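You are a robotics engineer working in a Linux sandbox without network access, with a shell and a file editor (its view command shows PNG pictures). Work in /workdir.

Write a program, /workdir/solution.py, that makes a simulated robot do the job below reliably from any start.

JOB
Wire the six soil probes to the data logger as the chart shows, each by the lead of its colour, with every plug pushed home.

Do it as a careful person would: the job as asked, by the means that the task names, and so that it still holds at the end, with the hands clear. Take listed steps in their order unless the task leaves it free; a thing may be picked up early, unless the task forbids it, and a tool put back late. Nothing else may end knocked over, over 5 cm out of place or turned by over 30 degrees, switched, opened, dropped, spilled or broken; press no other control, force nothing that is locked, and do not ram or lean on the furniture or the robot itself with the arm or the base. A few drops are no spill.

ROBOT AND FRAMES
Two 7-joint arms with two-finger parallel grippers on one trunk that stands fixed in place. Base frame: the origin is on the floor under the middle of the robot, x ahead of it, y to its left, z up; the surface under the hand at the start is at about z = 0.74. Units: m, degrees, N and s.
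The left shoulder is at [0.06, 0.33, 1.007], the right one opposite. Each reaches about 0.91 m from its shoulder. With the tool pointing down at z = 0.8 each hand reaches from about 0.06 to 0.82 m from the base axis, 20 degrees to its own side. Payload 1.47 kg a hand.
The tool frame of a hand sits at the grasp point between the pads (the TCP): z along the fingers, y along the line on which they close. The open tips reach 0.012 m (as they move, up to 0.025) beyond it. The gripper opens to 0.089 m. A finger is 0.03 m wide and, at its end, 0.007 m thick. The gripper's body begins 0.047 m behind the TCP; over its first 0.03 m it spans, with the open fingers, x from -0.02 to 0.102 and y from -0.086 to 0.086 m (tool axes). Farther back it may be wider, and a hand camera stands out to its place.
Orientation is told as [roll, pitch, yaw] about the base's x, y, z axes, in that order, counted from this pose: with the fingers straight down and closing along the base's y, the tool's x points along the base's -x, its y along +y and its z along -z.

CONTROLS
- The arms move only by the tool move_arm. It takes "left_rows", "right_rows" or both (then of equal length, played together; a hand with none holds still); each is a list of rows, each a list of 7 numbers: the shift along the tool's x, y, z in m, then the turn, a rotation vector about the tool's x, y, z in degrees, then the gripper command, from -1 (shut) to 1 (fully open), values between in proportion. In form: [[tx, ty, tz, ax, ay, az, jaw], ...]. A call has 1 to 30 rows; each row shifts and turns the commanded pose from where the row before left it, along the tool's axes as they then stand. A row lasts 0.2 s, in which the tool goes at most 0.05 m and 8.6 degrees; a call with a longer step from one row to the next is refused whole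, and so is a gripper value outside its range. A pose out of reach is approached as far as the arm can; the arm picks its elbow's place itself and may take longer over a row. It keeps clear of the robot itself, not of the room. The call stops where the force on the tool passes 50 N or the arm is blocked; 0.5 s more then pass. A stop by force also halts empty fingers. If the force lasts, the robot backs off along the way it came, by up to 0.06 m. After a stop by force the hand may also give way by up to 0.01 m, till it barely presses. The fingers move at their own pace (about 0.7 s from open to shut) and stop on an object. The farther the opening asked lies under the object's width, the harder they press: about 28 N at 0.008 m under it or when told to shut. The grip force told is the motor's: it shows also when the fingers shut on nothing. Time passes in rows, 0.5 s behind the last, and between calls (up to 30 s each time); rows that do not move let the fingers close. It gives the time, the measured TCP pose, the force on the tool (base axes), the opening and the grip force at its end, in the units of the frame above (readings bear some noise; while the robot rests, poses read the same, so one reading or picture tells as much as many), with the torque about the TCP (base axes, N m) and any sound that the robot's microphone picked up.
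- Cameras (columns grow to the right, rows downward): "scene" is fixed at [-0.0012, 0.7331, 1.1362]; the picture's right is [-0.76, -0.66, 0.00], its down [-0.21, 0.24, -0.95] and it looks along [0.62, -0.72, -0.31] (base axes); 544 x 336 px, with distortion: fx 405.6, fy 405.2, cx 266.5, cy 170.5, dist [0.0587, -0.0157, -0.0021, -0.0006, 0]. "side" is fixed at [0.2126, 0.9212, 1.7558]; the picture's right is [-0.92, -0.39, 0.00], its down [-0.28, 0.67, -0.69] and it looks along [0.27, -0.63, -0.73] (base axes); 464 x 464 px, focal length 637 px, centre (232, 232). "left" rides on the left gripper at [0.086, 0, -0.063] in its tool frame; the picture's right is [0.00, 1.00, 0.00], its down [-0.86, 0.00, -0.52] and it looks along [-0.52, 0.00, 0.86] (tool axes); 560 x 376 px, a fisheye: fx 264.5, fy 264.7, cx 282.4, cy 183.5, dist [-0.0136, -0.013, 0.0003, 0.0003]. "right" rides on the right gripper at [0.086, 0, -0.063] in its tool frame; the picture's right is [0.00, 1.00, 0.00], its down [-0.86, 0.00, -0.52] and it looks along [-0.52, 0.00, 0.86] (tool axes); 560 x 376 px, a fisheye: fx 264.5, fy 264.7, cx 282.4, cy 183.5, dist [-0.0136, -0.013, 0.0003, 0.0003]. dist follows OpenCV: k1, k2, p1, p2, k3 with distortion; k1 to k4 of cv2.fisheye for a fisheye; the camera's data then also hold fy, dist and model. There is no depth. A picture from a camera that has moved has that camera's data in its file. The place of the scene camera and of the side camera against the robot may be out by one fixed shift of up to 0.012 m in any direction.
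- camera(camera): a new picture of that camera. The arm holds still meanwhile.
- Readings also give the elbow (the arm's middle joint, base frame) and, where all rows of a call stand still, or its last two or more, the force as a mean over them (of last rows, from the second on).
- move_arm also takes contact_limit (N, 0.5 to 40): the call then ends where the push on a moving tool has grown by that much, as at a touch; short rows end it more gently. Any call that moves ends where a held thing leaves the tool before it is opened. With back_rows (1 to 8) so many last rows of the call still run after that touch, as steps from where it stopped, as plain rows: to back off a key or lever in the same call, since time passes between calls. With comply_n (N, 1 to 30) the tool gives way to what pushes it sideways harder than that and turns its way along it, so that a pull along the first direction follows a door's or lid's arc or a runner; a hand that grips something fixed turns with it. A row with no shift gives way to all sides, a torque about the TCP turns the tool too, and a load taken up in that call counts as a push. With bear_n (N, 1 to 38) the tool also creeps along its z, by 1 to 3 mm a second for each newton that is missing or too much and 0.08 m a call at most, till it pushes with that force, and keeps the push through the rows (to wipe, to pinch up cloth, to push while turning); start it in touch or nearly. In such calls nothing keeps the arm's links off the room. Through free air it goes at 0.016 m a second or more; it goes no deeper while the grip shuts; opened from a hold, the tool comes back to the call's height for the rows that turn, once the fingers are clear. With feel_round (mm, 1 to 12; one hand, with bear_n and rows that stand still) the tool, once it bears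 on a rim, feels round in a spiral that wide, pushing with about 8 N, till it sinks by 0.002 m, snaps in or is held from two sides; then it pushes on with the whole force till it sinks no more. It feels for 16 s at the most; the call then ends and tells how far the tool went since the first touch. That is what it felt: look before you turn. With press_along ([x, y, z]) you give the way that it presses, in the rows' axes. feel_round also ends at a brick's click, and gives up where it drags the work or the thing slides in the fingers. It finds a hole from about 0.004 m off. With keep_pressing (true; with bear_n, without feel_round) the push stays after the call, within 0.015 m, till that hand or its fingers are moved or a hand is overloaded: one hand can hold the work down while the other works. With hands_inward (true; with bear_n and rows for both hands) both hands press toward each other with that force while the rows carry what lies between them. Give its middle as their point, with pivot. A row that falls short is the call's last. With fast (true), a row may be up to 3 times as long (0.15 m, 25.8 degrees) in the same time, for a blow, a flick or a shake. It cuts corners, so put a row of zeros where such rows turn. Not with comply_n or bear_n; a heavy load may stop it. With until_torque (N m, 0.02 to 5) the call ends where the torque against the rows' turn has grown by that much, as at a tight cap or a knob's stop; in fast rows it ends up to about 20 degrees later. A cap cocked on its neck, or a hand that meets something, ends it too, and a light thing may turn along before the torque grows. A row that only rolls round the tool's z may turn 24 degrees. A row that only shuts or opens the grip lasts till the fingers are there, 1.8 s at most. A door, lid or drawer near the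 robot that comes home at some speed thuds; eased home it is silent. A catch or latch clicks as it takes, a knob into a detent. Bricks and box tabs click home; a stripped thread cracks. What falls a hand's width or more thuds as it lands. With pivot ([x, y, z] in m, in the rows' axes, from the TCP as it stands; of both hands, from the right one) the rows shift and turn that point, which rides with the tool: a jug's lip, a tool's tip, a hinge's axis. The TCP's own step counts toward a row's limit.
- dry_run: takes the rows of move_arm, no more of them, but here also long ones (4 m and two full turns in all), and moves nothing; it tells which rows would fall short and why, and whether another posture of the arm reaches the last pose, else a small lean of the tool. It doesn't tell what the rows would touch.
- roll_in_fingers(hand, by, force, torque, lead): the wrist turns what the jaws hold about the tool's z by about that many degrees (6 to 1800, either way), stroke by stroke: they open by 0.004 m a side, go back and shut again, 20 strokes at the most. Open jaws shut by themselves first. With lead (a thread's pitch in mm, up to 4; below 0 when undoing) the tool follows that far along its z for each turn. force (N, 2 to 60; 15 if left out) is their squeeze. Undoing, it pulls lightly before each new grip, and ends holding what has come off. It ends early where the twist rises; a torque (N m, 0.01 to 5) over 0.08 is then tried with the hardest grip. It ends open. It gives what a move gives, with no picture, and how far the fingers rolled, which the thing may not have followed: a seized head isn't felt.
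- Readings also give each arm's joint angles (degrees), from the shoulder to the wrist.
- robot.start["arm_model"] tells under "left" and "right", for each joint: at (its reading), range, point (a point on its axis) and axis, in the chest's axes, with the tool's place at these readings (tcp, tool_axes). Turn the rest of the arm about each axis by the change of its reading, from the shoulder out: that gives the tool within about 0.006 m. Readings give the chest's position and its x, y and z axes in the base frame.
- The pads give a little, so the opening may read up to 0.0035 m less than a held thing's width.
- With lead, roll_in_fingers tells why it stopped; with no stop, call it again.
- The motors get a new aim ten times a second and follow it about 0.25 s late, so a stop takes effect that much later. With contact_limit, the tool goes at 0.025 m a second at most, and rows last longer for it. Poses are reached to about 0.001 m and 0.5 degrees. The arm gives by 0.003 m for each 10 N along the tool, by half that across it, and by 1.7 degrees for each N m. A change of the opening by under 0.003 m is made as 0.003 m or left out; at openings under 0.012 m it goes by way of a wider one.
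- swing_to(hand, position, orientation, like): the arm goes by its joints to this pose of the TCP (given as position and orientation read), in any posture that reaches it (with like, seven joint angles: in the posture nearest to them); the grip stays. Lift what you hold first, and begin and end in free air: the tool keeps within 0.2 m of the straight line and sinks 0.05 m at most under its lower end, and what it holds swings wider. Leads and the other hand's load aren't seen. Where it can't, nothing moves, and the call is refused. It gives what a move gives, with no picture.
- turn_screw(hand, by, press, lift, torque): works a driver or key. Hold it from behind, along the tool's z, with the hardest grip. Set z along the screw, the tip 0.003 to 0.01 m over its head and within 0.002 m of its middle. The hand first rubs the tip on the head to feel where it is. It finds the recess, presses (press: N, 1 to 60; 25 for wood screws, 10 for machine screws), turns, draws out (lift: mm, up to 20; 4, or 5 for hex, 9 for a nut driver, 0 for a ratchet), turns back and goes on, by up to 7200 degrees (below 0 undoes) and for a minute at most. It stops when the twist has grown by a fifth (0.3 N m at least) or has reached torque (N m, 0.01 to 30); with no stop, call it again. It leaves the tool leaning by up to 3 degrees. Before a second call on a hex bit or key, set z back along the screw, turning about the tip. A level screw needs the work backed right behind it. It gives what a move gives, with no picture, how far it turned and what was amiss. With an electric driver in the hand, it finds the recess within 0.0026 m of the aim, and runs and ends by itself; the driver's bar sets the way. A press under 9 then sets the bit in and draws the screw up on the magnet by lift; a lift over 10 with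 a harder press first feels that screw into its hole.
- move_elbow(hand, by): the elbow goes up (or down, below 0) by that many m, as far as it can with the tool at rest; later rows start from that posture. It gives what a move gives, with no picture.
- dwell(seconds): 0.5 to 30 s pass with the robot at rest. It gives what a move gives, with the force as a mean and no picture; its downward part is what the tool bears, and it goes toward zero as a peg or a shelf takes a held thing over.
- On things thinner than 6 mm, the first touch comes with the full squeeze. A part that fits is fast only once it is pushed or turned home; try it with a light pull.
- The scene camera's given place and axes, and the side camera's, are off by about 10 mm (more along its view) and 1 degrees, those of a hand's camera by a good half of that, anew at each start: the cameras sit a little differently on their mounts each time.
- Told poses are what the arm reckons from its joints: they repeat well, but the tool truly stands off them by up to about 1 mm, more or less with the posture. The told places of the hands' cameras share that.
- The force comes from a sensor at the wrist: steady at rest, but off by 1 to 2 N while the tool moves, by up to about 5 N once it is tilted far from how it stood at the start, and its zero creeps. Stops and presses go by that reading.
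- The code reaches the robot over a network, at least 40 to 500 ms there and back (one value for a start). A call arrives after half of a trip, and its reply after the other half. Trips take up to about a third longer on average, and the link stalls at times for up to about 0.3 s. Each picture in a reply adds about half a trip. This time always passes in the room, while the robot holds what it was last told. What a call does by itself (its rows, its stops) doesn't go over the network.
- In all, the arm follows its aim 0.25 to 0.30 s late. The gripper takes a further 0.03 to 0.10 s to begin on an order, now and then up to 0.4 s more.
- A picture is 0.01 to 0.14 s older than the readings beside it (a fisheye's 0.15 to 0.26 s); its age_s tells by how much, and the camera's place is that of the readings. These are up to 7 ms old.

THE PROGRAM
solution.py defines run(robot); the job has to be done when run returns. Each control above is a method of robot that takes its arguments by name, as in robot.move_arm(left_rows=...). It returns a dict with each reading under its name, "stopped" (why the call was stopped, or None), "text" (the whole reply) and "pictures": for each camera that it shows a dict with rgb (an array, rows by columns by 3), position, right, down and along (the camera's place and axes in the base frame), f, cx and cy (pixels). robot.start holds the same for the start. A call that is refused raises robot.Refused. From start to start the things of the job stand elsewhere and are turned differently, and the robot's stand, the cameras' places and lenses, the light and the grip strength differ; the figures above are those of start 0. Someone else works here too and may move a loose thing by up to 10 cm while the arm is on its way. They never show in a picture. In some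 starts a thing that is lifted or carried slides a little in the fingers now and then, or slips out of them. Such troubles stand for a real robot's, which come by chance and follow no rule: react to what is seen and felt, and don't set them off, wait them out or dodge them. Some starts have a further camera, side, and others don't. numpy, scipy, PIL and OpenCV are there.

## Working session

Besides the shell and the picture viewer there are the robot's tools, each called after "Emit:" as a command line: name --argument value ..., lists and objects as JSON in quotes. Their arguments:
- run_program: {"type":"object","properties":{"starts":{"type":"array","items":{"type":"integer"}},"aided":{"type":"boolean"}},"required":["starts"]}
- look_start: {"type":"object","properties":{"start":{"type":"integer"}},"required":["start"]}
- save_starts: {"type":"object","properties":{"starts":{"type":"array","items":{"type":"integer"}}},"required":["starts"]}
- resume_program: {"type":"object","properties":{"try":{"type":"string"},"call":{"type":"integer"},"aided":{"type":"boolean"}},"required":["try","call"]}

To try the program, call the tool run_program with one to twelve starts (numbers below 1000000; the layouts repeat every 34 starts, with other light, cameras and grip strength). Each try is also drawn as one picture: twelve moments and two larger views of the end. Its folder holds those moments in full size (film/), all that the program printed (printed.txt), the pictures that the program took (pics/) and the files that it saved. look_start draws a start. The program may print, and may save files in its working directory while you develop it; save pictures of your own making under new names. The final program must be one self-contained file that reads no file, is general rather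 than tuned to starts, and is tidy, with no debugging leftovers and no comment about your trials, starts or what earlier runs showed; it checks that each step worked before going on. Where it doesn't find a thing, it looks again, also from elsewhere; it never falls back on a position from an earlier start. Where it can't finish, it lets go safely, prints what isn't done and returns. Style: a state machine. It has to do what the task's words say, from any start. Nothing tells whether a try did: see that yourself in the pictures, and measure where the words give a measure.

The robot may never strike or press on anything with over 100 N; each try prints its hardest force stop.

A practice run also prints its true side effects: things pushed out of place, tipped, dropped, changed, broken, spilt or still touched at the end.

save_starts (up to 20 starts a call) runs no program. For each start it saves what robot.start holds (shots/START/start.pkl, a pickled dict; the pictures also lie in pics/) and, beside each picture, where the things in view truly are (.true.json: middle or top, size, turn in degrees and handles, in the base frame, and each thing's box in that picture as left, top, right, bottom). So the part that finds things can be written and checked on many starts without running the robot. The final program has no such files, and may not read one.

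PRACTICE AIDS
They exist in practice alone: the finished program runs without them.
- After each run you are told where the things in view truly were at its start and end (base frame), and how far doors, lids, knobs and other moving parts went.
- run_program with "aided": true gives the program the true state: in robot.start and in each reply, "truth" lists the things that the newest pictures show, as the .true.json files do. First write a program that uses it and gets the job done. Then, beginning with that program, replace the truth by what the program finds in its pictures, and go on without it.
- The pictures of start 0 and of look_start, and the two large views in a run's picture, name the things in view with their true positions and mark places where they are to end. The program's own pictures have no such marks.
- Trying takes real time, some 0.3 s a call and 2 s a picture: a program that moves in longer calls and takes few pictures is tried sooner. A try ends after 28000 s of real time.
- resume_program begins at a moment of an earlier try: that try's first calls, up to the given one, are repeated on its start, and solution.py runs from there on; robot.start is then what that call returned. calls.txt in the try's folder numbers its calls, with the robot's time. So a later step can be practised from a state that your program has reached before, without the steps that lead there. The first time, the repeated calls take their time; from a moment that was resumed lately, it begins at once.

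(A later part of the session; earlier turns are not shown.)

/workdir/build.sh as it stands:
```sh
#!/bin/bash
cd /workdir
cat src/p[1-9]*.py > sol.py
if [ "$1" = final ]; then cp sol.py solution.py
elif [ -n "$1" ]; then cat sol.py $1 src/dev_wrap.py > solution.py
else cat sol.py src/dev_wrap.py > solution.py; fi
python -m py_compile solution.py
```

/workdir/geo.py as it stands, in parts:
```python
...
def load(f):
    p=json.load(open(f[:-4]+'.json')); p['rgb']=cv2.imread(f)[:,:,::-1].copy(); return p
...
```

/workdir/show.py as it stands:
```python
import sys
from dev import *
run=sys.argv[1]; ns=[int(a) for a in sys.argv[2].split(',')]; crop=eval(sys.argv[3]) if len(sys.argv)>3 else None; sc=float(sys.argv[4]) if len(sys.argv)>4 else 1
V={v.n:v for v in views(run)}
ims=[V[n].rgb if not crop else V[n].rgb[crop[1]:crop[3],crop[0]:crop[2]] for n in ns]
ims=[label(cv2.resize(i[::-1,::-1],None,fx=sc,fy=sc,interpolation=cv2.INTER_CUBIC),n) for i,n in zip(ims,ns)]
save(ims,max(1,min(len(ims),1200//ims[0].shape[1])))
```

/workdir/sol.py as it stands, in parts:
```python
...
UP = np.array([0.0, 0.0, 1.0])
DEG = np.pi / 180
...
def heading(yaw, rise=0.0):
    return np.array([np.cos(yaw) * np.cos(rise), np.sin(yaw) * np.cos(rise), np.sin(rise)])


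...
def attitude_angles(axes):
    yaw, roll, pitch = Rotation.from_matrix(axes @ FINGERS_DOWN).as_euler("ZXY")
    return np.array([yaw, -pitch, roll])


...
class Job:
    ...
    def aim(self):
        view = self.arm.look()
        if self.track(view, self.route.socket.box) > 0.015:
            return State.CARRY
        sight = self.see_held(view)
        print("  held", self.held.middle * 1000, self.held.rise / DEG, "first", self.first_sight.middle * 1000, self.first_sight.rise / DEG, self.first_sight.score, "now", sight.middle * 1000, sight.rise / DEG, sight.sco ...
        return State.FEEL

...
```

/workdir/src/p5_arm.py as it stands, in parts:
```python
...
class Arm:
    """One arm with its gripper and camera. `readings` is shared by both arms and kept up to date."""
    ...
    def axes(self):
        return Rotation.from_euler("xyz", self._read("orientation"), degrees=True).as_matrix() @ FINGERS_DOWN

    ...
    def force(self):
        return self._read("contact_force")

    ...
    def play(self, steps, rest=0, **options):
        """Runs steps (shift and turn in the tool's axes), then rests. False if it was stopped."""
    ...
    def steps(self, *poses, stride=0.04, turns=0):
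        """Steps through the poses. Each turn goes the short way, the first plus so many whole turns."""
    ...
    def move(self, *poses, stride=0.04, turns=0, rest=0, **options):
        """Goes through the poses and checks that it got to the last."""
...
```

```bash
cd /workdir && cat > lg.sh <<'E'
#!/bin/bash
# lg.sh RUN from to : compact log
awk -v a=$2 -v b=$3 '/^  #/{n=substr($1,2)+0} n>=a&&n<=b' runs/$1*/out.txt | sed -E 's/q \[([^]]*), (-?[0-9]+)\]/q7 \2/; s/stopped in row ([0-9]+) \((left|right) hand\): the force on the tool ch[a-z ]*/STOP\1/; s/move_ //; s/, / /g' | cut -c1-${4:-170}
E
chmod +x lg.sh; ./lg.sh 017 55 125
```

```text
  #55 r 6 [0.5263 0.0097 0.93] [0.1 -5.1 85.0] q7 97 F [-0.2 0.0 0.0] gap 0.0219 t 129.1 
  #56 camera right
 == GRIP purple [0.5274 0.021  0.7462] yaw 89 sc 0.96 cr 0.00 > 2.2 right sw -60 grip (5 0 7) roll 0 (cpu 21)
  #57 r 3 [0.5273 0.0117 0.8659] [0.1 -5.1 89.0] q7 90 F [-0.4 0.2 0.0] gap 0.0219 t 132.1 
  #58 r 4 [0.5275 0.0124 0.8055] [0.1 -5.1 89.0] q7 88 F [-0.2 -0.2 0.3] gap 0.0219 t 135.8 
  #59 camera right
  #60 r 1 [0.527 0.0113 0.7833] [0.1 -5.1 89.5] q7 87 F [-0.3 0.0 -0.2] gap 0.0219 t 138.2 
  #61 r 6 [0.5268 0.0111 0.7711] [0.1 -5.1 89.6] q7 86 F [-0.3 -0.4 -0.1] gap 0.0219 t 140.3 
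  #62 r 12 [0.5273 0.0114 0.7671] [0.1 -5.1 89.6] q7 86 F [-0.9 -0.3 0.6] gap 0.0219 t 143.6 >> STOP12
  #63 r 1 [0.5273 0.0115 0.7678] [0.1 -5.1 89.6] q7 86 F [-0.4 -0.1 -0.1] gap 0.0219 t 144.6 
  #64 r 1 [0.5273 0.0116 0.7679] [0.1 -5.1 89.6] q7 86 F [-0.3 0.0 -0.3] gap 0.0129 t 145.9 
  #65 camera right
 == CARRY  (cpu 21)
  #66 r 18 [0.5782 -0.2843 0.8044] [-0.1 -14.0 -0.9] q7 137 F [-0.1 -0.8 -0.8] gap 0.0129 t 163.7 
 == AIM  (cpu 21)
  #67 camera right
  held [  6.8521   0.     -21.2747] -13.796557507956635 first [  6.9353   1.2626 -21.0486] -16.126624032657297 0.9420469450070803 now [ 11.0401   1.8249 -22.3992] -9.9905
 == FEEL  (cpu 21)
  #68 r 1 [0.6141 -0.2836 0.8042] [-0.1 -13.9 -0.8] q7 139 F [0.1 -0.9 0.1] gap 0.0129 t 166.7 
  #69 r 29 [0.621 -0.284 0.8039] [-0.1 -13.9 -0.8] q7 140 F [-0.3 -0.7 -0.8] gap 0.0129 t 170.8 >> STOP17
  depth 0.0 0.0 0.001562307180997733
  #70 r 1 [0.6149 -0.2834 0.8053] [-0.1 -14.0 -1.4] q7 140 F [0.0 -1.1 -0.4] gap 0.0129 t 171.8 
  #71 r 1 [0.6151 -0.2834 0.8063] [-0.1 -13.9 -1.4] q7 140 F [0.5 -0.6 -0.3] gap 0.0129 t 172.9 
  #72 r 29 [0.6201 -0.2835 0.8062] [-0.1 -13.9 -1.4] q7 140 F [-0.3 -0.6 -0.8] gap 0.0129 t 176.3 >> STOP13
  depth 0.0 0.0018 0.0006540138609110102
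  #73 r 1 [0.6156 -0.2834 0.8062] [-0.1 -13.9 -0.9] q7 140 F [0.3 -0.9 -0.4] gap 0.0129 t 177.3 
  #74 r 1 [0.6159 -0.2836 0.8024] [-0.1 -13.9 -0.9] q7 140 F [0.2 -0.7 -0.7] gap 0.0129 t 178.4 
  #75 r 28 [0.6235 -0.2844 0.8028] [-0.1 -13.9 -0.9] q7 140 F [-0.8 -0.9 -0.2] gap 0.0129 t 183.0 >> STOP19
  depth 0.0 -0.0018 0.00406868936969588
 == PUSH  (cpu 22)
  #76 r 1 [0.6203 -0.2834 0.8029] [-0.1 -13.9 -0.9] q7 140 F [-0.1 -1.0 -0.5] gap 0.0129 t 184.1 
  #77 r 1 [0.6344 -0.2848 0.8034] [0.0 -13.3 -0.7] q7 141 F [-8.0 -0.9 4.1] gap 0.0129 t 185.1 >> heard: snap
 == RELEASE  (cpu 22)
  #78 r 1 [0.6345 -0.2848 0.8034] [0.0 -13.4 -0.7] q7 141 F [-0.5 -0.9 -0.1] gap 0.0216 t 186.8 
  #79 r 5 [0.5954 -0.2832 0.8319] [0.0 -13.8 -0.7] q7 140 F [0.3 -1.0 -0.5] gap 0.0216 t 188.6 
  #80 camera right
 == PLAN [0.6321 0.3241 0.7844 1.0] [0.6173 0.0544 0.7849 -3.9] [0.6602 -0.2153 0.7850 -0.5] (cpu 22)
 == LOOK purple [ 0.5288 -0.0536  0.7464] yaw 80 sc 0.90 cr 0.09 > 1.4 left sw 10 grip (5 0 7) roll 0 (cpu 26)
  #81 r 3 [0.5957 -0.2836 0.9307] [0.0 -13.9 -0.7] q7 145 F [-0.3 -1.6 -0.3] gap 0.0216 t 194.7 
  #82 r 7 [0.3299 -0.3347 0.9712] [-0.1 -0.1 44.0] q7 95 F [-0.3 -0.4 0.0] gap 0.0216 t 197.1 
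  #83 l 18 [0.5278 -0.0625 0.9303] [0.0 -5.2 80.0] q7 -57 F [0.0 0.3 0.1] gap 0.0888 t 201.6 
  #84 l 1 [0.5278 -0.0623 0.9301] [0.0 -5.2 80.0] q7 -57 F [0.1 0.1 -0.2] gap 0.0216 t 203.2 
  #85 camera left
 == PLAN [0.6321 0.3241 0.7844 1.0] [0.6173 0.0544 0.7849 -3.9] [0.6602 -0.2153 0.7850 -0.5] (cpu 27)
 == LOOK purple [ 0.5318 -0.1046  0.7464] yaw 90 sc 0.86 cr 0.07 > 1.4 left sw 10 grip (0 0 -5) roll 0 spot [ 0.5033 -0.0536  0.7464] 90 (cpu 31)
  #86 l 5 [0.5326 -0.0995 0.9297] [-0.1 0.0 89.9] q7 -47 F [0.4 0.3 0.3] gap 0.0216 t 210.2 
  #87 camera left
 == GRIP purple [ 0.5332 -0.1046  0.7463] yaw 86 sc 0.92 cr 0.06 > 1.4 left sw 10 grip (0 0 -5) roll 0 spot [ 0.5033 -0.0536  0.7464] 86 (cpu 32)
  #88 l 3 [0.5337 -0.099 0.8644] [0.0 0.0 86.2] q7 -52 F [-0.2 -0.1 -0.2] gap 0.0216 t 213.7 
  #89 l 4 [0.5336 -0.0999 0.8042] [-0.1 0.0 86.2] q7 -51 F [-0.3 0.3 0.0] gap 0.0216 t 217.3 
  #90 camera left
  #91 l 1 [0.5338 -0.0995 0.7828] [-0.1 0.0 85.7] q7 -52 F [0.4 0.0 -0.2] gap 0.0216 t 219.5 
  #92 l 7 [0.5325 -0.0995 0.771] [-0.1 0.0 85.7] q7 -52 F [0.5 -0.2 0.3] gap 0.0216 t 222.7 
  #93 l 12 [0.533 -0.0984 0.7654] [0.0 0.0 85.7] q7 -52 F [0.2 0.3 0.5] gap 0.0216 t 225.8 >> STOP11
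  #94 l 1 [0.5331 -0.0987 0.7667] [-0.1 0.0 85.7] q7 -52 F [0.0 0.3 0.2] gap 0.0216 t 227.0 
  #95 l 1 [0.533 -0.0987 0.7666] [-0.1 0.0 85.7] q7 -52 F [0.0 0.3 0.0] gap 0.0129 t 228.3 
  #96 camera left
 == PUT_DOWN  (cpu 32)
  #97 l 10 [0.5034 -0.0492 0.7789] [0.0 -0.1 86.2] q7 -52 F [0.3 0.3 0.1] gap 0.0129 t 236.5 
  #98 l 14 [0.5037 -0.0489 0.7662] [0.0 0.0 86.2] q7 -52 F [0.3 0.1 0.3] gap 0.0129 t 240.2 >> STOP14
  #99 l 1 [0.5036 -0.0489 0.7661] [0.0 0.0 86.2] q7 -52 F [0.5 0.4 0.3] gap 0.0216 t 241.4 
 == LOOK purple [ 0.5033 -0.0536  0.7464] yaw 86 sc 1.00 cr 0.00 > 1.4 left sw 10 grip (5 0 7) roll 0 (cpu 33)
  #100 l 5 [0.503 -0.0486 0.9297] [0.0 0.0 86.2] q7 -52 F [-0.1 0.1 -0.2] gap 0.0216 t 243.5 
  #101 l 4 [0.5028 -0.0621 0.9304] [0.1 -5.0 85.8] q7 -49 F [0.0 0.3 0.1] gap 0.0216 t 245.2 
  #102 camera left
 == GRIP purple [ 0.5046 -0.0547  0.7463] yaw 81 sc 0.89 cr 0.00 > 1.4 left sw 10 grip (5 0 7) roll 0 (cpu 34)
  #103 l 3 [0.5036 -0.0639 0.8658] [0.0 -5.0 81.5] q7 -52 F [0.1 0.6 -0.2] gap 0.0216 t 248.1 
  #104 l 4 [0.503 -0.0632 0.8057] [0.1 -5.0 81.0] q7 -51 F [-0.3 0.4 0.0] gap 0.0216 t 251.7 
  #105 camera left
  #106 l 1 [0.5029 -0.0628 0.7837] [0.1 -5.0 81.0] q7 -52 F [0.3 0.4 -0.2] gap 0.0216 t 254.0 
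  #107 l 7 [0.5028 -0.0628 0.7712] [0.1 -5.0 81.0] q7 -52 F [-0.5 0.7 0.7] gap 0.0216 t 256.2 
  #108 l 12 [0.5032 -0.0632 0.7665] [0.1 -5.0 81.0] q7 -52 F [-0.1 0.6 0.7] gap 0.0216 t 259.3 >> STOP12
  #109 l 1 [0.503 -0.063 0.7676] [0.1 -5.0 81.0] q7 -52 F [-0.3 0.3 0.0] gap 0.0216 t 260.4 
  #110 l 1 [0.503 -0.063 0.7675] [0.1 -5.0 81.0] q7 -52 F [0.1 0.3 -0.2] gap 0.0129 t 261.7 
  #111 camera left
 == CARRY  (cpu 34)
  #112 l 18 [0.5349 -0.0074 0.8067] [-0.1 -5.7 -3.6] q7 -135 F [0.0 0.6 -0.2] gap 0.0129 t 269.6 
 == AIM  (cpu 34)
  #113 camera left
  held [  7.0471   0.     -22.847 ] -5.644692272665258 first [  7.0437  -1.0775 -22.2836] -6.125993819371304 0.943375968220801 now [  9.7107   0.286  -23.4899] -0.1528639
 == FEEL  (cpu 34)
  #114 l 1 [0.5708 -0.0086 0.8071] [-0.1 -5.7 -3.6] q7 -138 F [0.2 0.4 -0.1] gap 0.0129 t 272.4 
  #115 l 29 [0.576 -0.0094 0.8067] [-0.1 -5.6 -3.7] q7 -139 F [-0.3 -0.3 -2.1] gap 0.0129 t 276.2 >> STOP15
  depth 0.0 0.0 0.00099327071058307
  #116 l 1 [0.5711 -0.0086 0.8078] [-0.1 -5.6 -4.1] q7 -139 F [0.1 0.2 0.3] gap 0.0129 t 277.2 
  #117 l 1 [0.5711 -0.0096 0.8098] [-0.1 -5.6 -4.1] q7 -139 F [0.3 0.5 0.0] gap 0.0129 t 278.3 
  #118 l 28 [0.575 -0.0098 0.8086] [0.0 -5.9 -4.1] q7 -139 F [-0.3 0.5 -0.1] gap 0.0129 t 281.6 >> STOP13
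  depth 0.0 0.0018 2.3024385309883787e-05
  #119 l 1 [0.5709 -0.0088 0.8102] [-0.1 -5.4 -4.1] q7 -139 F [0.6 0.5 -0.1] gap 0.0129 t 282.6 
  #120 l 1 [0.5707 -0.0088 0.8055] [0.0 -5.4 -4.1] q7 -139 F [0.4 0.5 -0.1] gap 0.0129 t 283.7 
  #121 l 29 [0.5784 -0.0096 0.8057] [-0.1 -5.1 -4.1] q7 -140 F [-0.7 0.5 -0.6] gap 0.0129 t 288.3 >> STOP19
  depth 0.0 -0.0018 0.0034013337497277186
  #122 l 1 [0.5706 -0.0088 0.806] [0.1 -6.4 -3.6] q7 -138 F [0.5 0.7 -0.1] gap 0.0129 t 289.3 
  #123 l 1 [0.5705 -0.011 0.8087] [0.0 -5.7 -3.6] q7 -138 F [0.3 0.4 -0.1] gap 0.0129 t 290.4 
  #124 l 29 [0.5749 -0.0114 0.8081] [0.1 -5.7 -3.6] q7 -138 F [-0.1 0.3 -0.5] gap 0.0129 t 293.4 >> STOP11
  depth 0.0018 0.0009 3.2875700405630114e-05
  #125 l 1 [0.5706 -0.0108 0.8081] [0.1 -5.8 -4.1] q7 -138 F [0.3 0.5 0.2] gap 0.0129 t 294.5 
```

```bash
cd /workdir && grep -A1 '== AIM' runs/017_start36/out.txt | grep -o '#[0-9]*' | tr -d '#' | paste -sd, > /tmp/n; cat /tmp/n; python show.py 017_start36 $(cut -d, -f1-6 /tmp/n) "(215,150,350,330)" 2.9
```

```text
67,113,184,216,287,318,389
```

View /workdir/v/a.png

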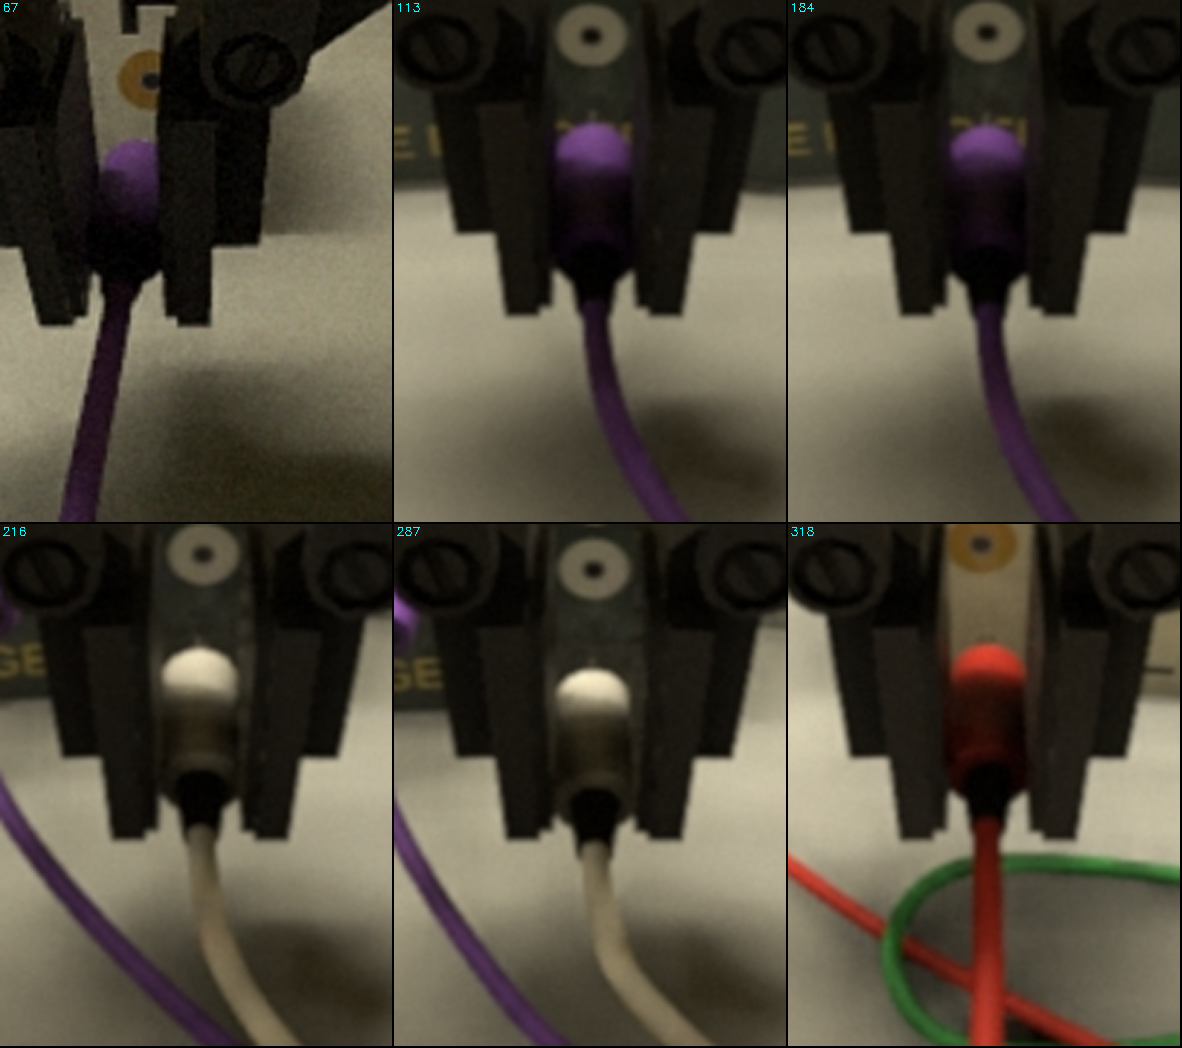

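```bash
cd /workdir && sed -n 113,117p runs/017_start36/calls.txt | cut -c1-150; cat > x_exp.py <<'E'


def _arm(robot, hand, run='017_start36'):
    import pickle
    s0 = pickle.load(open(f'/workdir/runs/{run}/log.pkl', 'rb'))[0][2]
    rd = {**s0, **robot.start}; robot.start = rd
    a = Arm(robot, hand, rd); a.jaw = -1.0
    return a
def run(robot):
    a = _arm(robot, 'left'); p0, R = a.pose; inw = heading(-3.9*DEG); acr = heading(-93.9*DEG)
    c = p0 - 0.0006*acr - 0.0017*UP
    def rel(): return np.round(np.array([(a.place-c)@inw-0.004, (a.place-c)@acr, (a.place-c)[2]])*1000, 1), np.round(Rotation.from_matrix(a.axes@R.T).as_rotvec(degrees=True), 1), a.force
    for opt in (dict(comply_n=1.5, contact_limit=5), dict(bear_n=5, comply_n=1.5), dict(bear_n=5, feel_round=3)):
        for o in ((0, 0), (0, 1.5), (2.2, 0), (-2.2, -2.2)):
            p = c + (o[0]*acr + o[1]*UP)/1000
            a.move((p, R))
            try:
                if 'bear_n' in opt:
                    a.move((p + 0.003*inw, R)); a.play([], rest=12, press_along=(inw@R).tolist(), **opt)
                else: a.play(a.steps((p + 0.014*inw, R), stride=0.0005), **opt)
            except Trouble as e: print(' ', e); break
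            print(' RES', opt, o, *rel(), [l for l in a.readings['text'].splitlines() if not l.startswith(('left', 'right', 'chest', 'time'))])
            a.aim = a.pose; a.play(a.steps((a.place - 0.014*inw, a.axes)))
E
./build.sh x_exp.py
```

```text
113 269.9 s camera
114 272.4 s move_arm
115 276.2 s move_arm
116 277.2 s move_arm
117 278.3 s move_arm
```

Emit:
resume_program --try "017_start36" --call 114

```text
start 36: the program ran to its end; ended at 371 s after 44 calls; force stops 0; side effects: purple lead a is still touched; picture: runs/018_start36/film.png
truly, at the start (base frame, m): probe lead middle [0.486, 0.359, 0.744]; probe plug middle [0.382, 0.238, 0.746], turned 153.0 degrees; probe plug middle [0.417, 0.213, 0.747], turned 171.0 degrees; probe lead middle [0.459, 0.228, 0.742]; probe plug middle [0.431, 0.065, 0.746], turned 30.0 degrees; probe plug middle [0.469, 0.072, 0.746], turned 18.0 degrees; probe lead middle [0.551, 0.283, 0.745]; probe plug middle [0.547, 0.123, 0.746], turned -1.0 degrees; probe plug middle [0.58, 0.128, 0.746], turned 7.0 degrees; probe lead middle [0.357, -0.219, 0.742]; probe plug middle [0.375, -0.059, 0.746], turned -13.0 degrees; probe plug middle [0.412, -0.068, 0.746], turned -13.0 degrees; probe lead middle [0.481, -0.295, 0.742]; probe plug middle [0.482, -0.134, 0.746], turned 3.0 degrees; probe plug middle [0.52, -0.139, 0.746], turned 150.0 degrees; probe lead middle [0.554, -0.21, 0.742]
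truly, at the end (base frame, m): probe lead middle [0.486, 0.359, 0.744]; probe plug middle [0.382, 0.238, 0.746], turned 153.0 degrees; probe plug middle [0.417, 0.213, 0.747], turned 171.0 degrees; probe lead middle [0.459, 0.228, 0.742]; probe plug middle [0.431, 0.065, 0.746], turned 30.0 degrees; probe plug middle [0.469, 0.072, 0.746], turned 18.0 degrees; probe lead middle [0.551, 0.283, 0.745]; probe plug middle [0.547, 0.123, 0.746], turned -1.0 degrees; probe plug middle [0.58, 0.128, 0.746], turned 7.0 degrees; probe lead middle [0.354, -0.218, 0.742]; probe plug middle [0.375, -0.059, 0.746], turned -13.0 degrees; probe plug middle [0.411, -0.068, 0.747], turned -17.0 degrees; probe lead middle [0.48, -0.295, 0.743]; probe plug middle [0.482, -0.134, 0.747], turned 12.0 degrees; probe plug middle [0.52, -0.139, 0.747], turned 155.0 degrees; probe lead middle [0.481, -0.162, 0.758]
 0 not done 45 calls 99 s
```

```bash
cd /workdir; grep -v '^  #' runs/018_start36/out.txt | cut -c1-420; ./lg.sh 018 1 8
```

```text
 RES {'comply_n': 1.5, 'contact_limit': 5} (0, 0) [2.2 1.3 0. ] [ 0.4  0.2 -0.2] [0.2 0.  0.1] ["stopped in row 17 (left hand): the force on the tool changed by as much as was asked; the commanded pose now lies on the row's line, as far along as the tool got"]
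 RES {'comply_n': 1.5, 'contact_limit': 5} (0, 1.5) [3.6 1.2 0. ] [ 0.   0.3 -0.1] [-2.4  1.   0.2] []
 RES {'comply_n': 1.5, 'contact_limit': 5} (2.2, 0) [3.6 1.1 0.1] [ 0.   0.3 -0.2] [-3.  -0.2  0. ] []
 RES {'comply_n': 1.5, 'contact_limit': 5} (-2.2, -2.2) [ 0.6 -4.7 -1.6] [0.1 0.3 0.4] [-3.1  1.2  0.2] []
 RES {'bear_n': 5, 'comply_n': 1.5} (0, 0) [ 4.7  1.1 -0.1] [ 0.1  0.2 -0.4] [-2.8 -0.8 -0.2] []
 RES {'bear_n': 5, 'comply_n': 1.5} (0, 1.5) [4.1 0.8 0.1] [-0.4  0.6 -0.4] [-3.3 -0.1 -0.3] []
 RES {'bear_n': 5, 'comply_n': 1.5} (2.2, 0) [ 4.6  1.4 -0.1] [0.2 0.2 0.1] [-4.9  1.3  1. ] []
 RES {'bear_n': 5, 'comply_n': 1.5} (-2.2, -2.2) [ 0.4 -1.9 -3. ] [ 0.   0.5 -0. ] [-6.   1.4  0.7] []
 RES {'bear_n': 5, 'feel_round': 3} (0, 0) [9.5 1.2 0.2] [-0.   0.9 -0.2] [-1.4  0.9  0.4] ['the left tool went since the first touch: [0.0057, -0.0003, 0.0004]', 'stopped in row 12 (left hand): it sank and bears again, or is held from two sides; the commanded pose is now the measured one']
 RES {'bear_n': 5, 'feel_round': 3} (0, 1.5) [8.9 1.6 0.8] [0.1 1.7 0.3] [-0.9  0.5 -0.6] ['the left tool went since the first touch: [0.0052, -0.0006, 0.0009]', 'stopped in row 12 (left hand): it sank and bears again, or is held from two sides; the commanded pose is now the measured one']
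 RES {'bear_n': 5, 'feel_round': 3} (2.2, 0) [8.9 1.9 0.4] [1.2 0.9 0.3] [-0.3  0.5  0.4] ['the left tool went since the first touch: [0.006, -0.0007, 0.0007]', 'stopped in row 12 (left hand): it sank and bears again, or is held from two sides; the commanded pose is now the measured one']
 RES {'bear_n': 5, 'feel_round': 3} (-2.2, -2.2) [8.9 1.6 0.6] [0.5 1.1 0. ] [-1.3  0.6  0.5] ['the left tool went since the first touch: [0.0081, -0.0038, 0.003]', 'stopped in row 12 (left hand): it sank and bears again, or is held from two sides; the commanded pose is now the measured one']
  #1 l 1 [0.5702 -0.0082 0.8054] [-0.1 -5.7 -3.6] q7 -138 F [0.2 0.7 -0.1] gap 0.0129 t 273.5 
  #2 l 29 [0.5769 -0.0096 0.8056] [0.3 -5.5 -3.8] q7 -139 F [0.2 0.0 0.1] gap 0.0129 t 277.6 >> STOP17
 RES {'comply_n': 1.5 'contact_limit': 5} (0 0) [2.2 1.3 0. ] [ 0.4  0.2 -0.2] [0.2 0.  0.1] ["STOP17; the commanded pose now lies on the row's line as far along as the t
  #3 l 1 [0.5634 -0.0084 0.8056] [0.4 -5.5 -3.8] q7 -138 F [0.4 0.4 0.0] gap 0.0129 t 278.7 
  #4 l 1 [0.5705 -0.0078 0.8067] [-0.1 -5.6 -3.8] q7 -139 F [0.1 0.6 -0.1] gap 0.0129 t 279.9 
  #5 l 29 [0.5783 -0.0096 0.8056] [-0.1 -5.4 -3.7] q7 -139 F [-2.4 1.0 0.2] gap 0.0129 t 286.7 
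 RES {'comply_n': 1.5 'contact_limit': 5} (0 1.5) [3.6 1.2 0. ] [ 0.   0.3 -0.1] [-2.4  1.   0.2] []
  #6 l 1 [0.5652 -0.0088 0.8064] [-0.1 -5.6 -3.7] q7 -138 F [0.2 0.3 0.0] gap 0.0129 t 287.8 
  #7 l 1 [0.571 -0.0101 0.8057] [-0.1 -5.5 -3.7] q7 -138 F [0.0 0.3 -0.1] gap 0.0129 t 288.8 
  #8 l 28 [0.5783 -0.0095 0.8057] [-0.1 -5.4 -3.8] q7 -139 F [-3.0 -0.2 0.0] gap 0.0129 t 295.2 
 RES {'comply_n': 1.5 'contact_limit': 5} (2.2 0) [3.6 1.1 0.1] [ 0.   0.3 -0.2] [-3.  -0.2  0. ] []
```

```bash
cd /workdir && ./lg.sh 017 184 200 | grep -v held; ./lg.sh 017 287 300| grep -v held; ./lg.sh 018 30 44 150; ./lg.sh 017 166 178
```

```text
  #184 camera left
 == FEEL  (cpu 38)
  #185 l 1 [0.5709 -0.0097 0.8072] [0.3 -4.5 -3.9] q7 -135 F [0.1 0.8 -0.2] gap 0.0129 t 415.0 
  #186 l 29 [0.5768 -0.0102 0.8073] [0.3 -4.5 -3.9] q7 -135 F [-0.5 0.3 -1.9] gap 0.0129 t 418.9 >> STOP16
  depth 0.0 0.0 0.0015438666913043728
  #187 l 1 [0.5712 -0.0095 0.809] [-0.2 -4.5 -3.8] q7 -135 F [0.5 0.8 0.3] gap 0.0129 t 420.0 
  #188 l 1 [0.5714 -0.0097 0.8111] [-0.2 -4.5 -3.8] q7 -135 F [0.5 0.4 0.0] gap 0.0129 t 421.1 
  #189 l 28 [0.5761 -0.0101 0.8092] [-0.2 -4.5 -3.8] q7 -135 F [-0.2 0.5 -0.4] gap 0.0129 t 424.4 >> STOP13
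  depth 0.0 0.0018 0.0008386860032639038
  #190 l 1 [0.5712 -0.0088 0.8104] [-0.1 -4.5 -3.8] q7 -135 F [-0.2 0.6 0.0] gap 0.0129 t 425.4 
  #191 l 1 [0.5713 -0.009 0.8061] [-0.2 -4.5 -3.8] q7 -135 F [0.0 0.8 0.0] gap 0.0129 t 426.4 
  #192 l 29 [0.5792 -0.0097 0.8061] [-0.2 -4.4 -3.8] q7 -136 F [-0.5 0.0 -1.1] gap 0.0129 t 431.1 >> STOP20
  depth 0.0 -0.0018 0.0039042992360196344
 == PUSH  (cpu 38)
  #193 l 1 [0.5765 -0.01 0.8077] [-0.2 -4.5 -3.8] q7 -135 F [-0.2 1.0 -1.1] gap 0.0129 t 432.1 
  #194 l 1 [0.586 -0.0106 0.8062] [0.2 -3.8 -3.7] q7 -136 F [-13.5 5.4 4.7] gap 0.0129 t 433.2 
  #195 l 16 [0.5853 -0.01 0.806] [0.1 -4.5 -4.2] q7 -136 F [0.6 0.0 -1.4] gap 0.0129 t 437.2 
  #196 l 24 [0.5849 -0.01 0.806] [0.2 -4.4 -4.2] q7 -136 F [-0.5 0.5 -1.3] gap 0.0129 t 439.1 >> STOP5
  #197 l 1 [0.5829 -0.01 0.806] [0.1 -4.4 -4.2] q7 -136 F [3.1 -0.3 -2.9] gap 0.0129 t 440.1 
  #198 l 1 [0.5933 -0.012 0.8057] [0.5 -3.4 -4.2] q7 -137 F [-15.5 6.2 3.2] gap 0.0129 t 441.1 >> heard: snap
 == RELEASE  (cpu 38)
  #199 l 1 [0.5934 -0.0121 0.8058] [0.4 -3.3 -4.2] q7 -137 F [0.5 0.3 -0.2] gap 0.0216 t 442.7 
  #200 l 5 [0.5596 -0.0082 0.8353] [0.0 -4.4 -4.1] q7 -135 F [0.6 0.6 0.2] gap 0.0216 t 444.7 
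  #287 camera left
 == FEEL  (cpu 47)
  #288 l 1 [0.5714 -0.0562 0.8095] [0.0 -5.0 -2.8] q7 -127 F [0.3 0.4 -0.1] gap 0.0129 t 629.1 
  #289 l 29 [0.5809 -0.0572 0.8101] [0.0 -5.0 -2.8] q7 -128 F [-0.7 0.2 -1.1] gap 0.0129 t 634.4 >> STOP23
  depth 0.0 0.0 0.005027779787875785
 == PUSH  (cpu 47)
  #290 l 1 [0.5778 -0.0573 0.8114] [0.0 -5.1 -2.8] q7 -128 F [-0.2 0.6 -0.3] gap 0.0129 t 635.5 
  #291 l 1 [0.5887 -0.0587 0.8093] [0.4 -4.2 -2.9] q7 -129 F [-11.5 4.7 2.5] gap 0.0132 t 636.6 
  #292 l 16 [0.5875 -0.058 0.8093] [-0.1 -4.8 -3.0] q7 -129 F [1.9 -0.4 -2.8] gap 0.0129 t 640.7 
  #293 l 24 [0.5875 -0.058 0.8094] [0.0 -4.6 -2.9] q7 -129 F [-0.4 0.9 -0.9] gap 0.0129 t 642.7 >> STOP6
  #294 l 1 [0.585 -0.0574 0.8093] [-0.1 -4.6 -3.1] q7 -129 F [2.6 -1.8 -2.5] gap 0.0129 t 643.7 
  #295 l 1 [0.5993 -0.0611 0.8085] [-0.2 -4.3 -3.3] q7 -131 F [-6.2 -1.4 -0.5] gap 0.0132 t 645.0 
  #296 l 16 [0.5992 -0.0608 0.8085] [-0.5 -4.6 -3.2] q7 -130 F [1.6 -2.3 -3.0] gap 0.0129 t 647.8 >> STOP10
 == RELEASE  (cpu 47)
  #297 l 1 [0.5992 -0.0609 0.8086] [-0.4 -4.6 -3.1] q7 -130 F [0.4 0.0 -0.2] gap 0.0216 t 649.4 
  #298 l 5 [0.5568 -0.0559 0.8395] [0.2 -5.0 -3.1] q7 -127 F [0.2 0.3 0.2] gap 0.0216 t 651.2 
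  #299 camera left
 == PLAN [0.6321 0.3241 0.7844 1.0] [0.6236 0.0496 0.7848 0.1] [0.6602 -0.2153 0.7850 -0.5] (cpu 47)
 == LOOK white [ 0.4838 -0.1346  0.7464] yaw 80 sc 0.96 cr 0.00 > 2.1 right sw -60 grip (5 0 7) roll 0 (cpu 49)
  #300 l 3 [0.5576 -0.0556 0.9302] [0.2 -5.0 -3.1] q7 -131 F [0.0 0.5 0.1] gap 0.0216 t 655.6 
  #30 l 1 [0.5749 -0.0088 0.8057] [-0.2 -5.7 -3.5] q7 -138 F [0.1 0.3 0.3] gap 0.0129 t 332.8 
  #31 l 12 [0.5842 -0.01 0.8058] [-0.2 -4.8 -3.8] q7 -139 F [-1.4 0.9 0.4] gap 0.0129 t 341.8 >> the left tool went since the first touch: [0.0057 -0.
 RES {'bear_n': 5 'feel_round': 3} (0 0) [9.5 1.2 0.2] [-0.   0.9 -0.2] [-1.4  0.9  0.4] ['the left tool went since the first touch: [0.0057 -0.0003 0
  #32 l 1 [0.5708 -0.0085 0.8057] [-0.2 -4.9 -3.8] q7 -138 F [0.0 0.6 0.1] gap 0.0129 t 342.8 
  #33 l 1 [0.5711 -0.0079 0.8067] [-0.1 -5.5 -3.8] q7 -138 F [0.1 0.4 -0.4] gap 0.0129 t 343.8 
  #34 l 1 [0.5735 -0.0087 0.8072] [-0.1 -5.5 -3.8] q7 -138 F [0.5 0.6 -0.5] gap 0.0129 t 344.9 
  #35 l 12 [0.5836 -0.0104 0.8064] [-0.1 -4.0 -3.3] q7 -139 F [-0.9 0.5 -0.6] gap 0.0129 t 350.4 >> the left tool went since the first touch: [0.0052 
 RES {'bear_n': 5 'feel_round': 3} (0 1.5) [8.9 1.6 0.8] [0.1 1.7 0.3] [-0.9  0.5 -0.6] ['the left tool went since the first touch: [0.0052 -0.0006 0.
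  #36 l 1 [0.5697 -0.0088 0.8066] [-0.1 -4.1 -3.2] q7 -138 F [0.1 0.3 -0.3] gap 0.0129 t 351.4 
  #37 l 1 [0.5708 -0.0103 0.8052] [0.1 -5.7 -3.8] q7 -137 F [-0.1 0.7 -0.1] gap 0.0129 t 352.5 
  #38 l 1 [0.5741 -0.0102 0.8061] [0.1 -5.7 -3.7] q7 -137 F [0.1 0.4 0.1] gap 0.0129 t 353.5 
  #39 l 12 [0.5836 -0.0107 0.806] [1.0 -4.7 -3.4] q7 -138 F [-0.3 0.5 0.4] gap 0.0129 t 358.9 >> the left tool went since the first touch: [0.006 -0.0
 RES {'bear_n': 5 'feel_round': 3} (2.2 0) [8.9 1.9 0.4] [1.2 0.9 0.3] [-0.3  0.5  0.4] ['the left tool went since the first touch: [0.006 -0.0007 0.0
  #40 l 1 [0.5699 -0.009 0.8061] [1.0 -4.7 -3.4] q7 -137 F [0.3 0.4 -0.1] gap 0.0129 t 359.9 
  #41 l 1 [0.5702 -0.0061 0.8037] [-0.1 -5.6 -3.6] q7 -137 F [-0.1 0.5 0.1] gap 0.0129 t 360.9 
  #42 l 1 [0.5741 -0.0063 0.8035] [-0.1 -5.5 -3.5] q7 -137 F [0.1 0.7 -0.3] gap 0.0129 t 362.0 
  #43 l 12 [0.5836 -0.0104 0.8062] [0.3 -4.6 -3.6] q7 -138 F [-1.3 0.6 0.5] gap 0.0129 t 370.3 >> the left tool went since the first touch: [0.0081 -0
 RES {'bear_n': 5 'feel_round': 3} (-2.2 -2.2) [8.9 1.6 0.6] [0.5 1.1 0. ] [-1.3  0.6  0.5] ['the left tool went since the first touch: [0.0081 -0.003
  #44 l 1 [0.5702 -0.009 0.8063] [0.3 -4.7 -3.6] q7 -137 F [0.3 0.4 -0.8] gap 0.0129 t 371.3 
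  #166 l 10 [0.5189 0.0187 0.7806] [0.0 -5.4 -3.9] q7 -135 F [0.0 0.6 -0.2] gap 0.0129 t 374.6 
  #167 l 15 [0.5191 0.0188 0.7674] [0.0 -5.4 -3.9] q7 -134 F [0.0 0.8 0.4] gap 0.0129 t 378.8 >> STOP15
  #168 l 1 [0.5191 0.0188 0.7674] [0.0 -5.4 -3.9] q7 -134 F [0.1 0.6 0.3] gap 0.0219 t 380.1 
 == LOOK purple [0.5273 0.0184 0.7464] yaw -4 sc 1.00 cr 0.00 > 1.4 left sw 10 grip (5 0 7) roll 0 (cpu 35)
  #169 l 5 [0.5193 0.0197 0.9301] [-0.3 -5.2 -3.9] q7 -142 F [-0.2 0.8 0.1] gap 0.0216 t 382.2 
  #170 l 4 [0.5189 0.0192 0.9302] [-0.2 -5.1 -3.9] q7 -142 F [0.2 0.9 0.5] gap 0.0216 t 383.9 
  #171 camera left
 == LOOK purple [0.5292 0.0244 0.7463] yaw 46 sc 0.87 cr 0.00 > 1.4 left sw 10 grip (5 0 7) roll 0 (cpu 36)
  #172 l 9 [0.5238 0.0186 0.9301] [0.1 -4.8 46.2] q7 -91 F [0.1 0.0 0.2] gap 0.0216 t 388.2 
  #173 camera left
 == GRIP purple [0.5303 0.0248 0.7463] yaw 47 sc 0.90 cr 0.00 > 1.4 left sw 10 grip (5 0 7) roll 0 (cpu 37)
  #174 l 3 [0.5247 0.0187 0.8656] [0.1 -4.8 46.7] q7 -89 F [0.2 0.3 0.9] gap 0.0216 t 391.3 
  #175 l 4 [0.5241 0.019 0.8054] [0.1 -4.8 46.7] q7 -86 F [0.6 0.6 0.2] gap 0.0216 t 394.9 
  #176 camera left
  #177 l 1 [0.5243 0.0195 0.7831] [0.1 -4.8 46.7] q7 -85 F [0.3 0.7 0.3] gap 0.0216 t 397.2 
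  #178 l 6 [0.5241 0.0192 0.7711] [0.1 -4.8 46.7] q7 -85 F [0.3 0.3 0.2] gap 0.0216 t 399.2 
```

```bash
cd /workdir
python - <<'E'
s=open('/workdir/x_exp.py').read()
s=s[:s.index('    for opt in')]+'''    c = c + 0.0012*acr
    def say(t): print(' RES', t, *rel(), a.heard, [l[:90] for l in a.readings['text'].splitlines() if not l.startswith(('left', 'right', 'chest', 'time'))])
    a.move((c + 0.003*inw, R)); a.play([], rest=3, press_along=(inw@R).tolist(), bear_n=5, feel_round=3); say('feel')
    for f in (6, 8, 9, 10, 11, 12, 13, 14, 16):
        a.play([], rest=6, press_along=(inw@R).tolist(), bear_n=f, comply_n=1); say(f)
        if 'snap' in a.heard or rel()[0][0] > 20: break
    for k in range(6):
        a.play(a.steps((a.aim[0] + 0.008*inw, a.aim[1]), stride=0.002), comply_n=2); say('on')
'''
open('/workdir/x_exp.py','w').write(s)
E
./build.sh x_exp.py
```

```text
(no output)
```

Emit:
resume_program --try "017_start36" --call 114

```text
start 36: the program ran to its end; ended at 311 s after 17 calls; force stops 0; side effects: purple lead a is still touched; picture: runs/019_start36/film.png
truly, at the start (base frame, m): probe lead middle [0.486, 0.359, 0.744]; probe plug middle [0.382, 0.238, 0.746], turned 153.0 degrees; probe plug middle [0.417, 0.213, 0.747], turned 171.0 degrees; probe lead middle [0.459, 0.228, 0.742]; probe plug middle [0.431, 0.065, 0.746], turned 30.0 degrees; probe plug middle [0.469, 0.072, 0.746], turned 18.0 degrees; probe lead middle [0.551, 0.283, 0.745]; probe plug middle [0.547, 0.123, 0.746], turned -1.0 degrees; probe plug middle [0.58, 0.128, 0.746], turned 7.0 degrees; probe lead middle [0.357, -0.219, 0.742]; probe plug middle [0.375, -0.059, 0.746], turned -13.0 degrees; probe plug middle [0.412, -0.068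, 0.746], turned -13.0 degrees; probe lead middle [0.481, -0.295, 0.742]; probe plug middle [0.482, -0.134, 0.746], turned 3.0 degrees; probe plug middle [0.52, -0.139, 0.746], turned 150.0 degrees; probe lead middle [0.554, -0.21, 0.742]
truly, at the end (base frame, m): probe lead middle [0.486, 0.359, 0.744]; probe plug middle [0.382, 0.238, 0.746], turned 153.0 degrees; probe plug middle [0.417, 0.213, 0.747], turned 171.0 degrees; probe lead middle [0.459, 0.228, 0.742]; probe plug middle [0.431, 0.065, 0.746], turned 30.0 degrees; probe plug middle [0.469, 0.072, 0.746], turned 18.0 degrees; probe lead middle [0.551, 0.283, 0.745]; probe plug middle [0.547, 0.123, 0.746], turned -1.0 degrees; probe plug middle [0.58, 0.128, 0.746], turned 8.0 degrees; probe lead middle [0.354, -0.218, 0.742]; probe plug middle [0.375, -0.059, 0.746], turned -13.0 degrees; probe plug middle [0.411, -0.067, 0.747], turned -15.0 degrees; probe lead middle [0.48, -0.295, 0.743]; probe plug middle [0.482, -0.134, 0.747], turned 12.0 degrees; probe plug middle [0.52, -0.139, 0.747], turned 155.0 degrees; probe lead middle [0.51, -0.149, 0.759]
 0 not done 18 calls 34 s
```

```bash
cd /workdir; grep -v '^  #' runs/019_start36/out.txt | cut -c1-220; ./lg.sh 019 1 20 100 | grep '#'
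```

```text
 RES feel [9.3 1.2 0.8] [1.6 1.5 0.6] [-1.4  1.1  0.9]  ['the left tool went since the first touch: [0.0049, -0.0011, 0.001]', 'stopped in row 3 (left hand): it sank and bears again, or is held from two sides; the comm']
 RES 6 [9.4 1.1 1. ] [1.6 1.8 0.5] [-4.9  1.   0.7]  []
 RES 8 [9.5 1.1 1.1] [1.6 2.  0.4] [-7.7  1.3  1. ]  []
 RES 9 [9.7 1.1 1.2] [1.7 2.1 0.4] [-9.5  1.9  1.5]  []
 RES 10 [9.7 1.1 1.2] [1.7 2.1 0.4] [-9.6  2.   1.5]  []
 RES 11 [10.3  1.2  1.5] [1.9 2.6 0.6] [-11.4   1.9   1.5]  []
 RES 12 [10.7  1.1  1.6] [1.9 2.8 0.5] [-12.    0.9   0.1]  []
 RES 13 [10.8  1.1  1.7] [1.9 2.8 0.5] [-11.9   0.9   0.4]  []
 RES 14 [10.8  1.1  1.7] [2.  2.9 0.5] [-13.9   1.7   0.9]  []
 RES 16 [16.3  1.   1.4] [ 1.4  2.5 -0. ] [-8.6 -1.5 -1.3] heard: snap ['heard: snap']
 RES on [20.7  2.6  1.1] [ 1.4  2.9 -0. ] [-14.7  -1.2  -0.1] heard: snap []
 RES on [33.   1.9  0.5] [1.3 2.6 0.3] [-6.9 -2.9 -3.3] heard: snap []
 RES on [40.6  1.1  0.7] [1.4 2.6 0.5] [-6.8 -2.7 -2.6] heard: snap []
 RES on [48.7  0.3  0.8] [1.3 2.6 0.9] [-8.4 -2.1 -2. ] heard: snap []
 RES on [56.7 -0.2  0.9] [1.4 2.7 1.1] [-7.8 -1.2 -3.3] heard: snap []
 RES on [65.1 -0.9  0.8] [1.3 2.5 1.3] [-7.4 -1.2 -1.9] heard: snap []
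  #1 l 1 [0.5737 -0.0091 0.8055] [-0.1 -5.7 -3.6] q7 -138 F [0.1 0.7 -0.3] gap 0.0129 t 273.5 
  #2 l 3 [0.5839 -0.0112 0.8064] [1.4 -4.1 -3.1] q7 -138 F [-1.4 1.1 0.9] gap 0.0129 t 281.9 >> the 
  #3 l 6 [0.5841 -0.0111 0.8066] [1.4 -3.8 -3.2] q7 -139 F [-4.9 1.0 0.7] gap 0.0129 t 284.0 
  #4 l 6 [0.5842 -0.0111 0.8067] [1.4 -3.6 -3.3] q7 -139 F [-7.7 1.3 1.0] gap 0.0129 t 286.0 
  #5 l 6 [0.5844 -0.0111 0.8068] [1.5 -3.5 -3.3] q7 -139 F [-9.5 1.9 1.5] gap 0.0129 t 288.0 
  #6 l 6 [0.5844 -0.0111 0.8068] [1.5 -3.5 -3.3] q7 -139 F [-9.6 2.0 1.5] gap 0.0129 t 290.1 
  #7 l 6 [0.5849 -0.0113 0.8071] [1.7 -3.0 -3.1] q7 -139 F [-11.4 1.9 1.5] gap 0.0129 t 292.1 
  #8 l 6 [0.5854 -0.0112 0.8072] [1.6 -2.8 -3.2] q7 -139 F [-12.0 0.9 0.1] gap 0.0129 t 294.1 
  #9 l 6 [0.5855 -0.0112 0.8073] [1.6 -2.8 -3.2] q7 -139 F [-11.9 0.9 0.4] gap 0.0129 t 296.1 
  #10 l 6 [0.5855 -0.0112 0.8073] [1.7 -2.7 -3.2] q7 -140 F [-13.9 1.7 0.9] gap 0.0129 t 298.2 
  #11 l 6 [0.5909 -0.0115 0.807] [1.1 -3.1 -3.7] q7 -140 F [-8.6 -1.5 -1.3] gap 0.0129 t 300.3 >> he
  #12 l 5 [0.5952 -0.0134 0.8067] [1.1 -2.7 -3.7] q7 -141 F [-14.7 -1.2 -0.1] gap 0.0129 t 302.1 
  #13 l 5 [0.6075 -0.0135 0.8061] [1.0 -3.0 -3.4] q7 -141 F [-6.9 -2.9 -3.3] gap 0.0129 t 303.9 
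  #14 l 5 [0.6152 -0.0132 0.8063] [1.1 -3.0 -3.2] q7 -142 F [-6.8 -2.7 -2.6] gap 0.0129 t 305.8 
  #15 l 5 [0.6233 -0.013 0.8064] [1.1 -3.0 -2.8] q7 -142 F [-8.4 -2.1 -2.0] gap 0.0129 t 307.6 
  #16 l 5 [0.6313 -0.013 0.8065] [1.2 -2.9 -2.6] q7 -142 F [-7.8 -1.2 -3.3] gap 0.0132 t 309.5 
  #17 l 5 [0.6398 -0.0129 0.8064] [1.1 -3.1 -2.4] q7 -143 F [-7.4 -1.2 -1.9] gap 0.0132 t 311.3 
```

```bash
cd /workdir
cat > x_exp.py <<'E'


def _arm(robot, hand, run='017_start36'):
    import pickle
    s0 = pickle.load(open(f'/workdir/runs/{run}/log.pkl', 'rb'))[0][2]
    rd = {**s0, **robot.start}; robot.start = rd
    a = Arm(robot, hand, rd); a.jaw = -1.0
    return a
def run(robot):
    a = _arm(robot, 'left' if robot.start['left_finger_gap'] < 0.015 else 'right'); c, R = a.pose; yaw = attitude_angles(R)[0]; inw = heading(yaw); acr = heading(yaw-90*DEG)
    def rel(): return np.round(np.array([(a.place-c)@inw-0.004, (a.place-c)@acr, (a.place-c)[2]])*1000, 1), np.round(Rotation.from_matrix(a.axes@R.T).as_rotvec(degrees=True), 1), a.force
    def say(t): print(' RES', t, *rel(), a.gap, a.heard, [l[:50] for l in a.readings['text'].splitlines() if not l.startswith(('left', 'right', 'chest', 'time'))])
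    a.move((c + 0.003*inw, R)); a.play([], rest=3, press_along=(inw@R).tolist(), bear_n=5, feel_round=3); say('feel')
    a.aim = a.pose
    for k in range(6):
        if a.force[2] > DOWN: break
        a.play(a.steps((a.aim[0] - 0.0007*UP, a.aim[1])), rest=2); say('down')
    for f in (9, 12, 14, 16, 18, 20, 22):
        a.play([], rest=6, press_along=(inw@R).tolist(), bear_n=f); say(f)
        if 'snap' in a.heard or rel()[0][0] > 20: break
DOWN = 4
E
./build.sh x_exp.py
```

```text
(no output)
```

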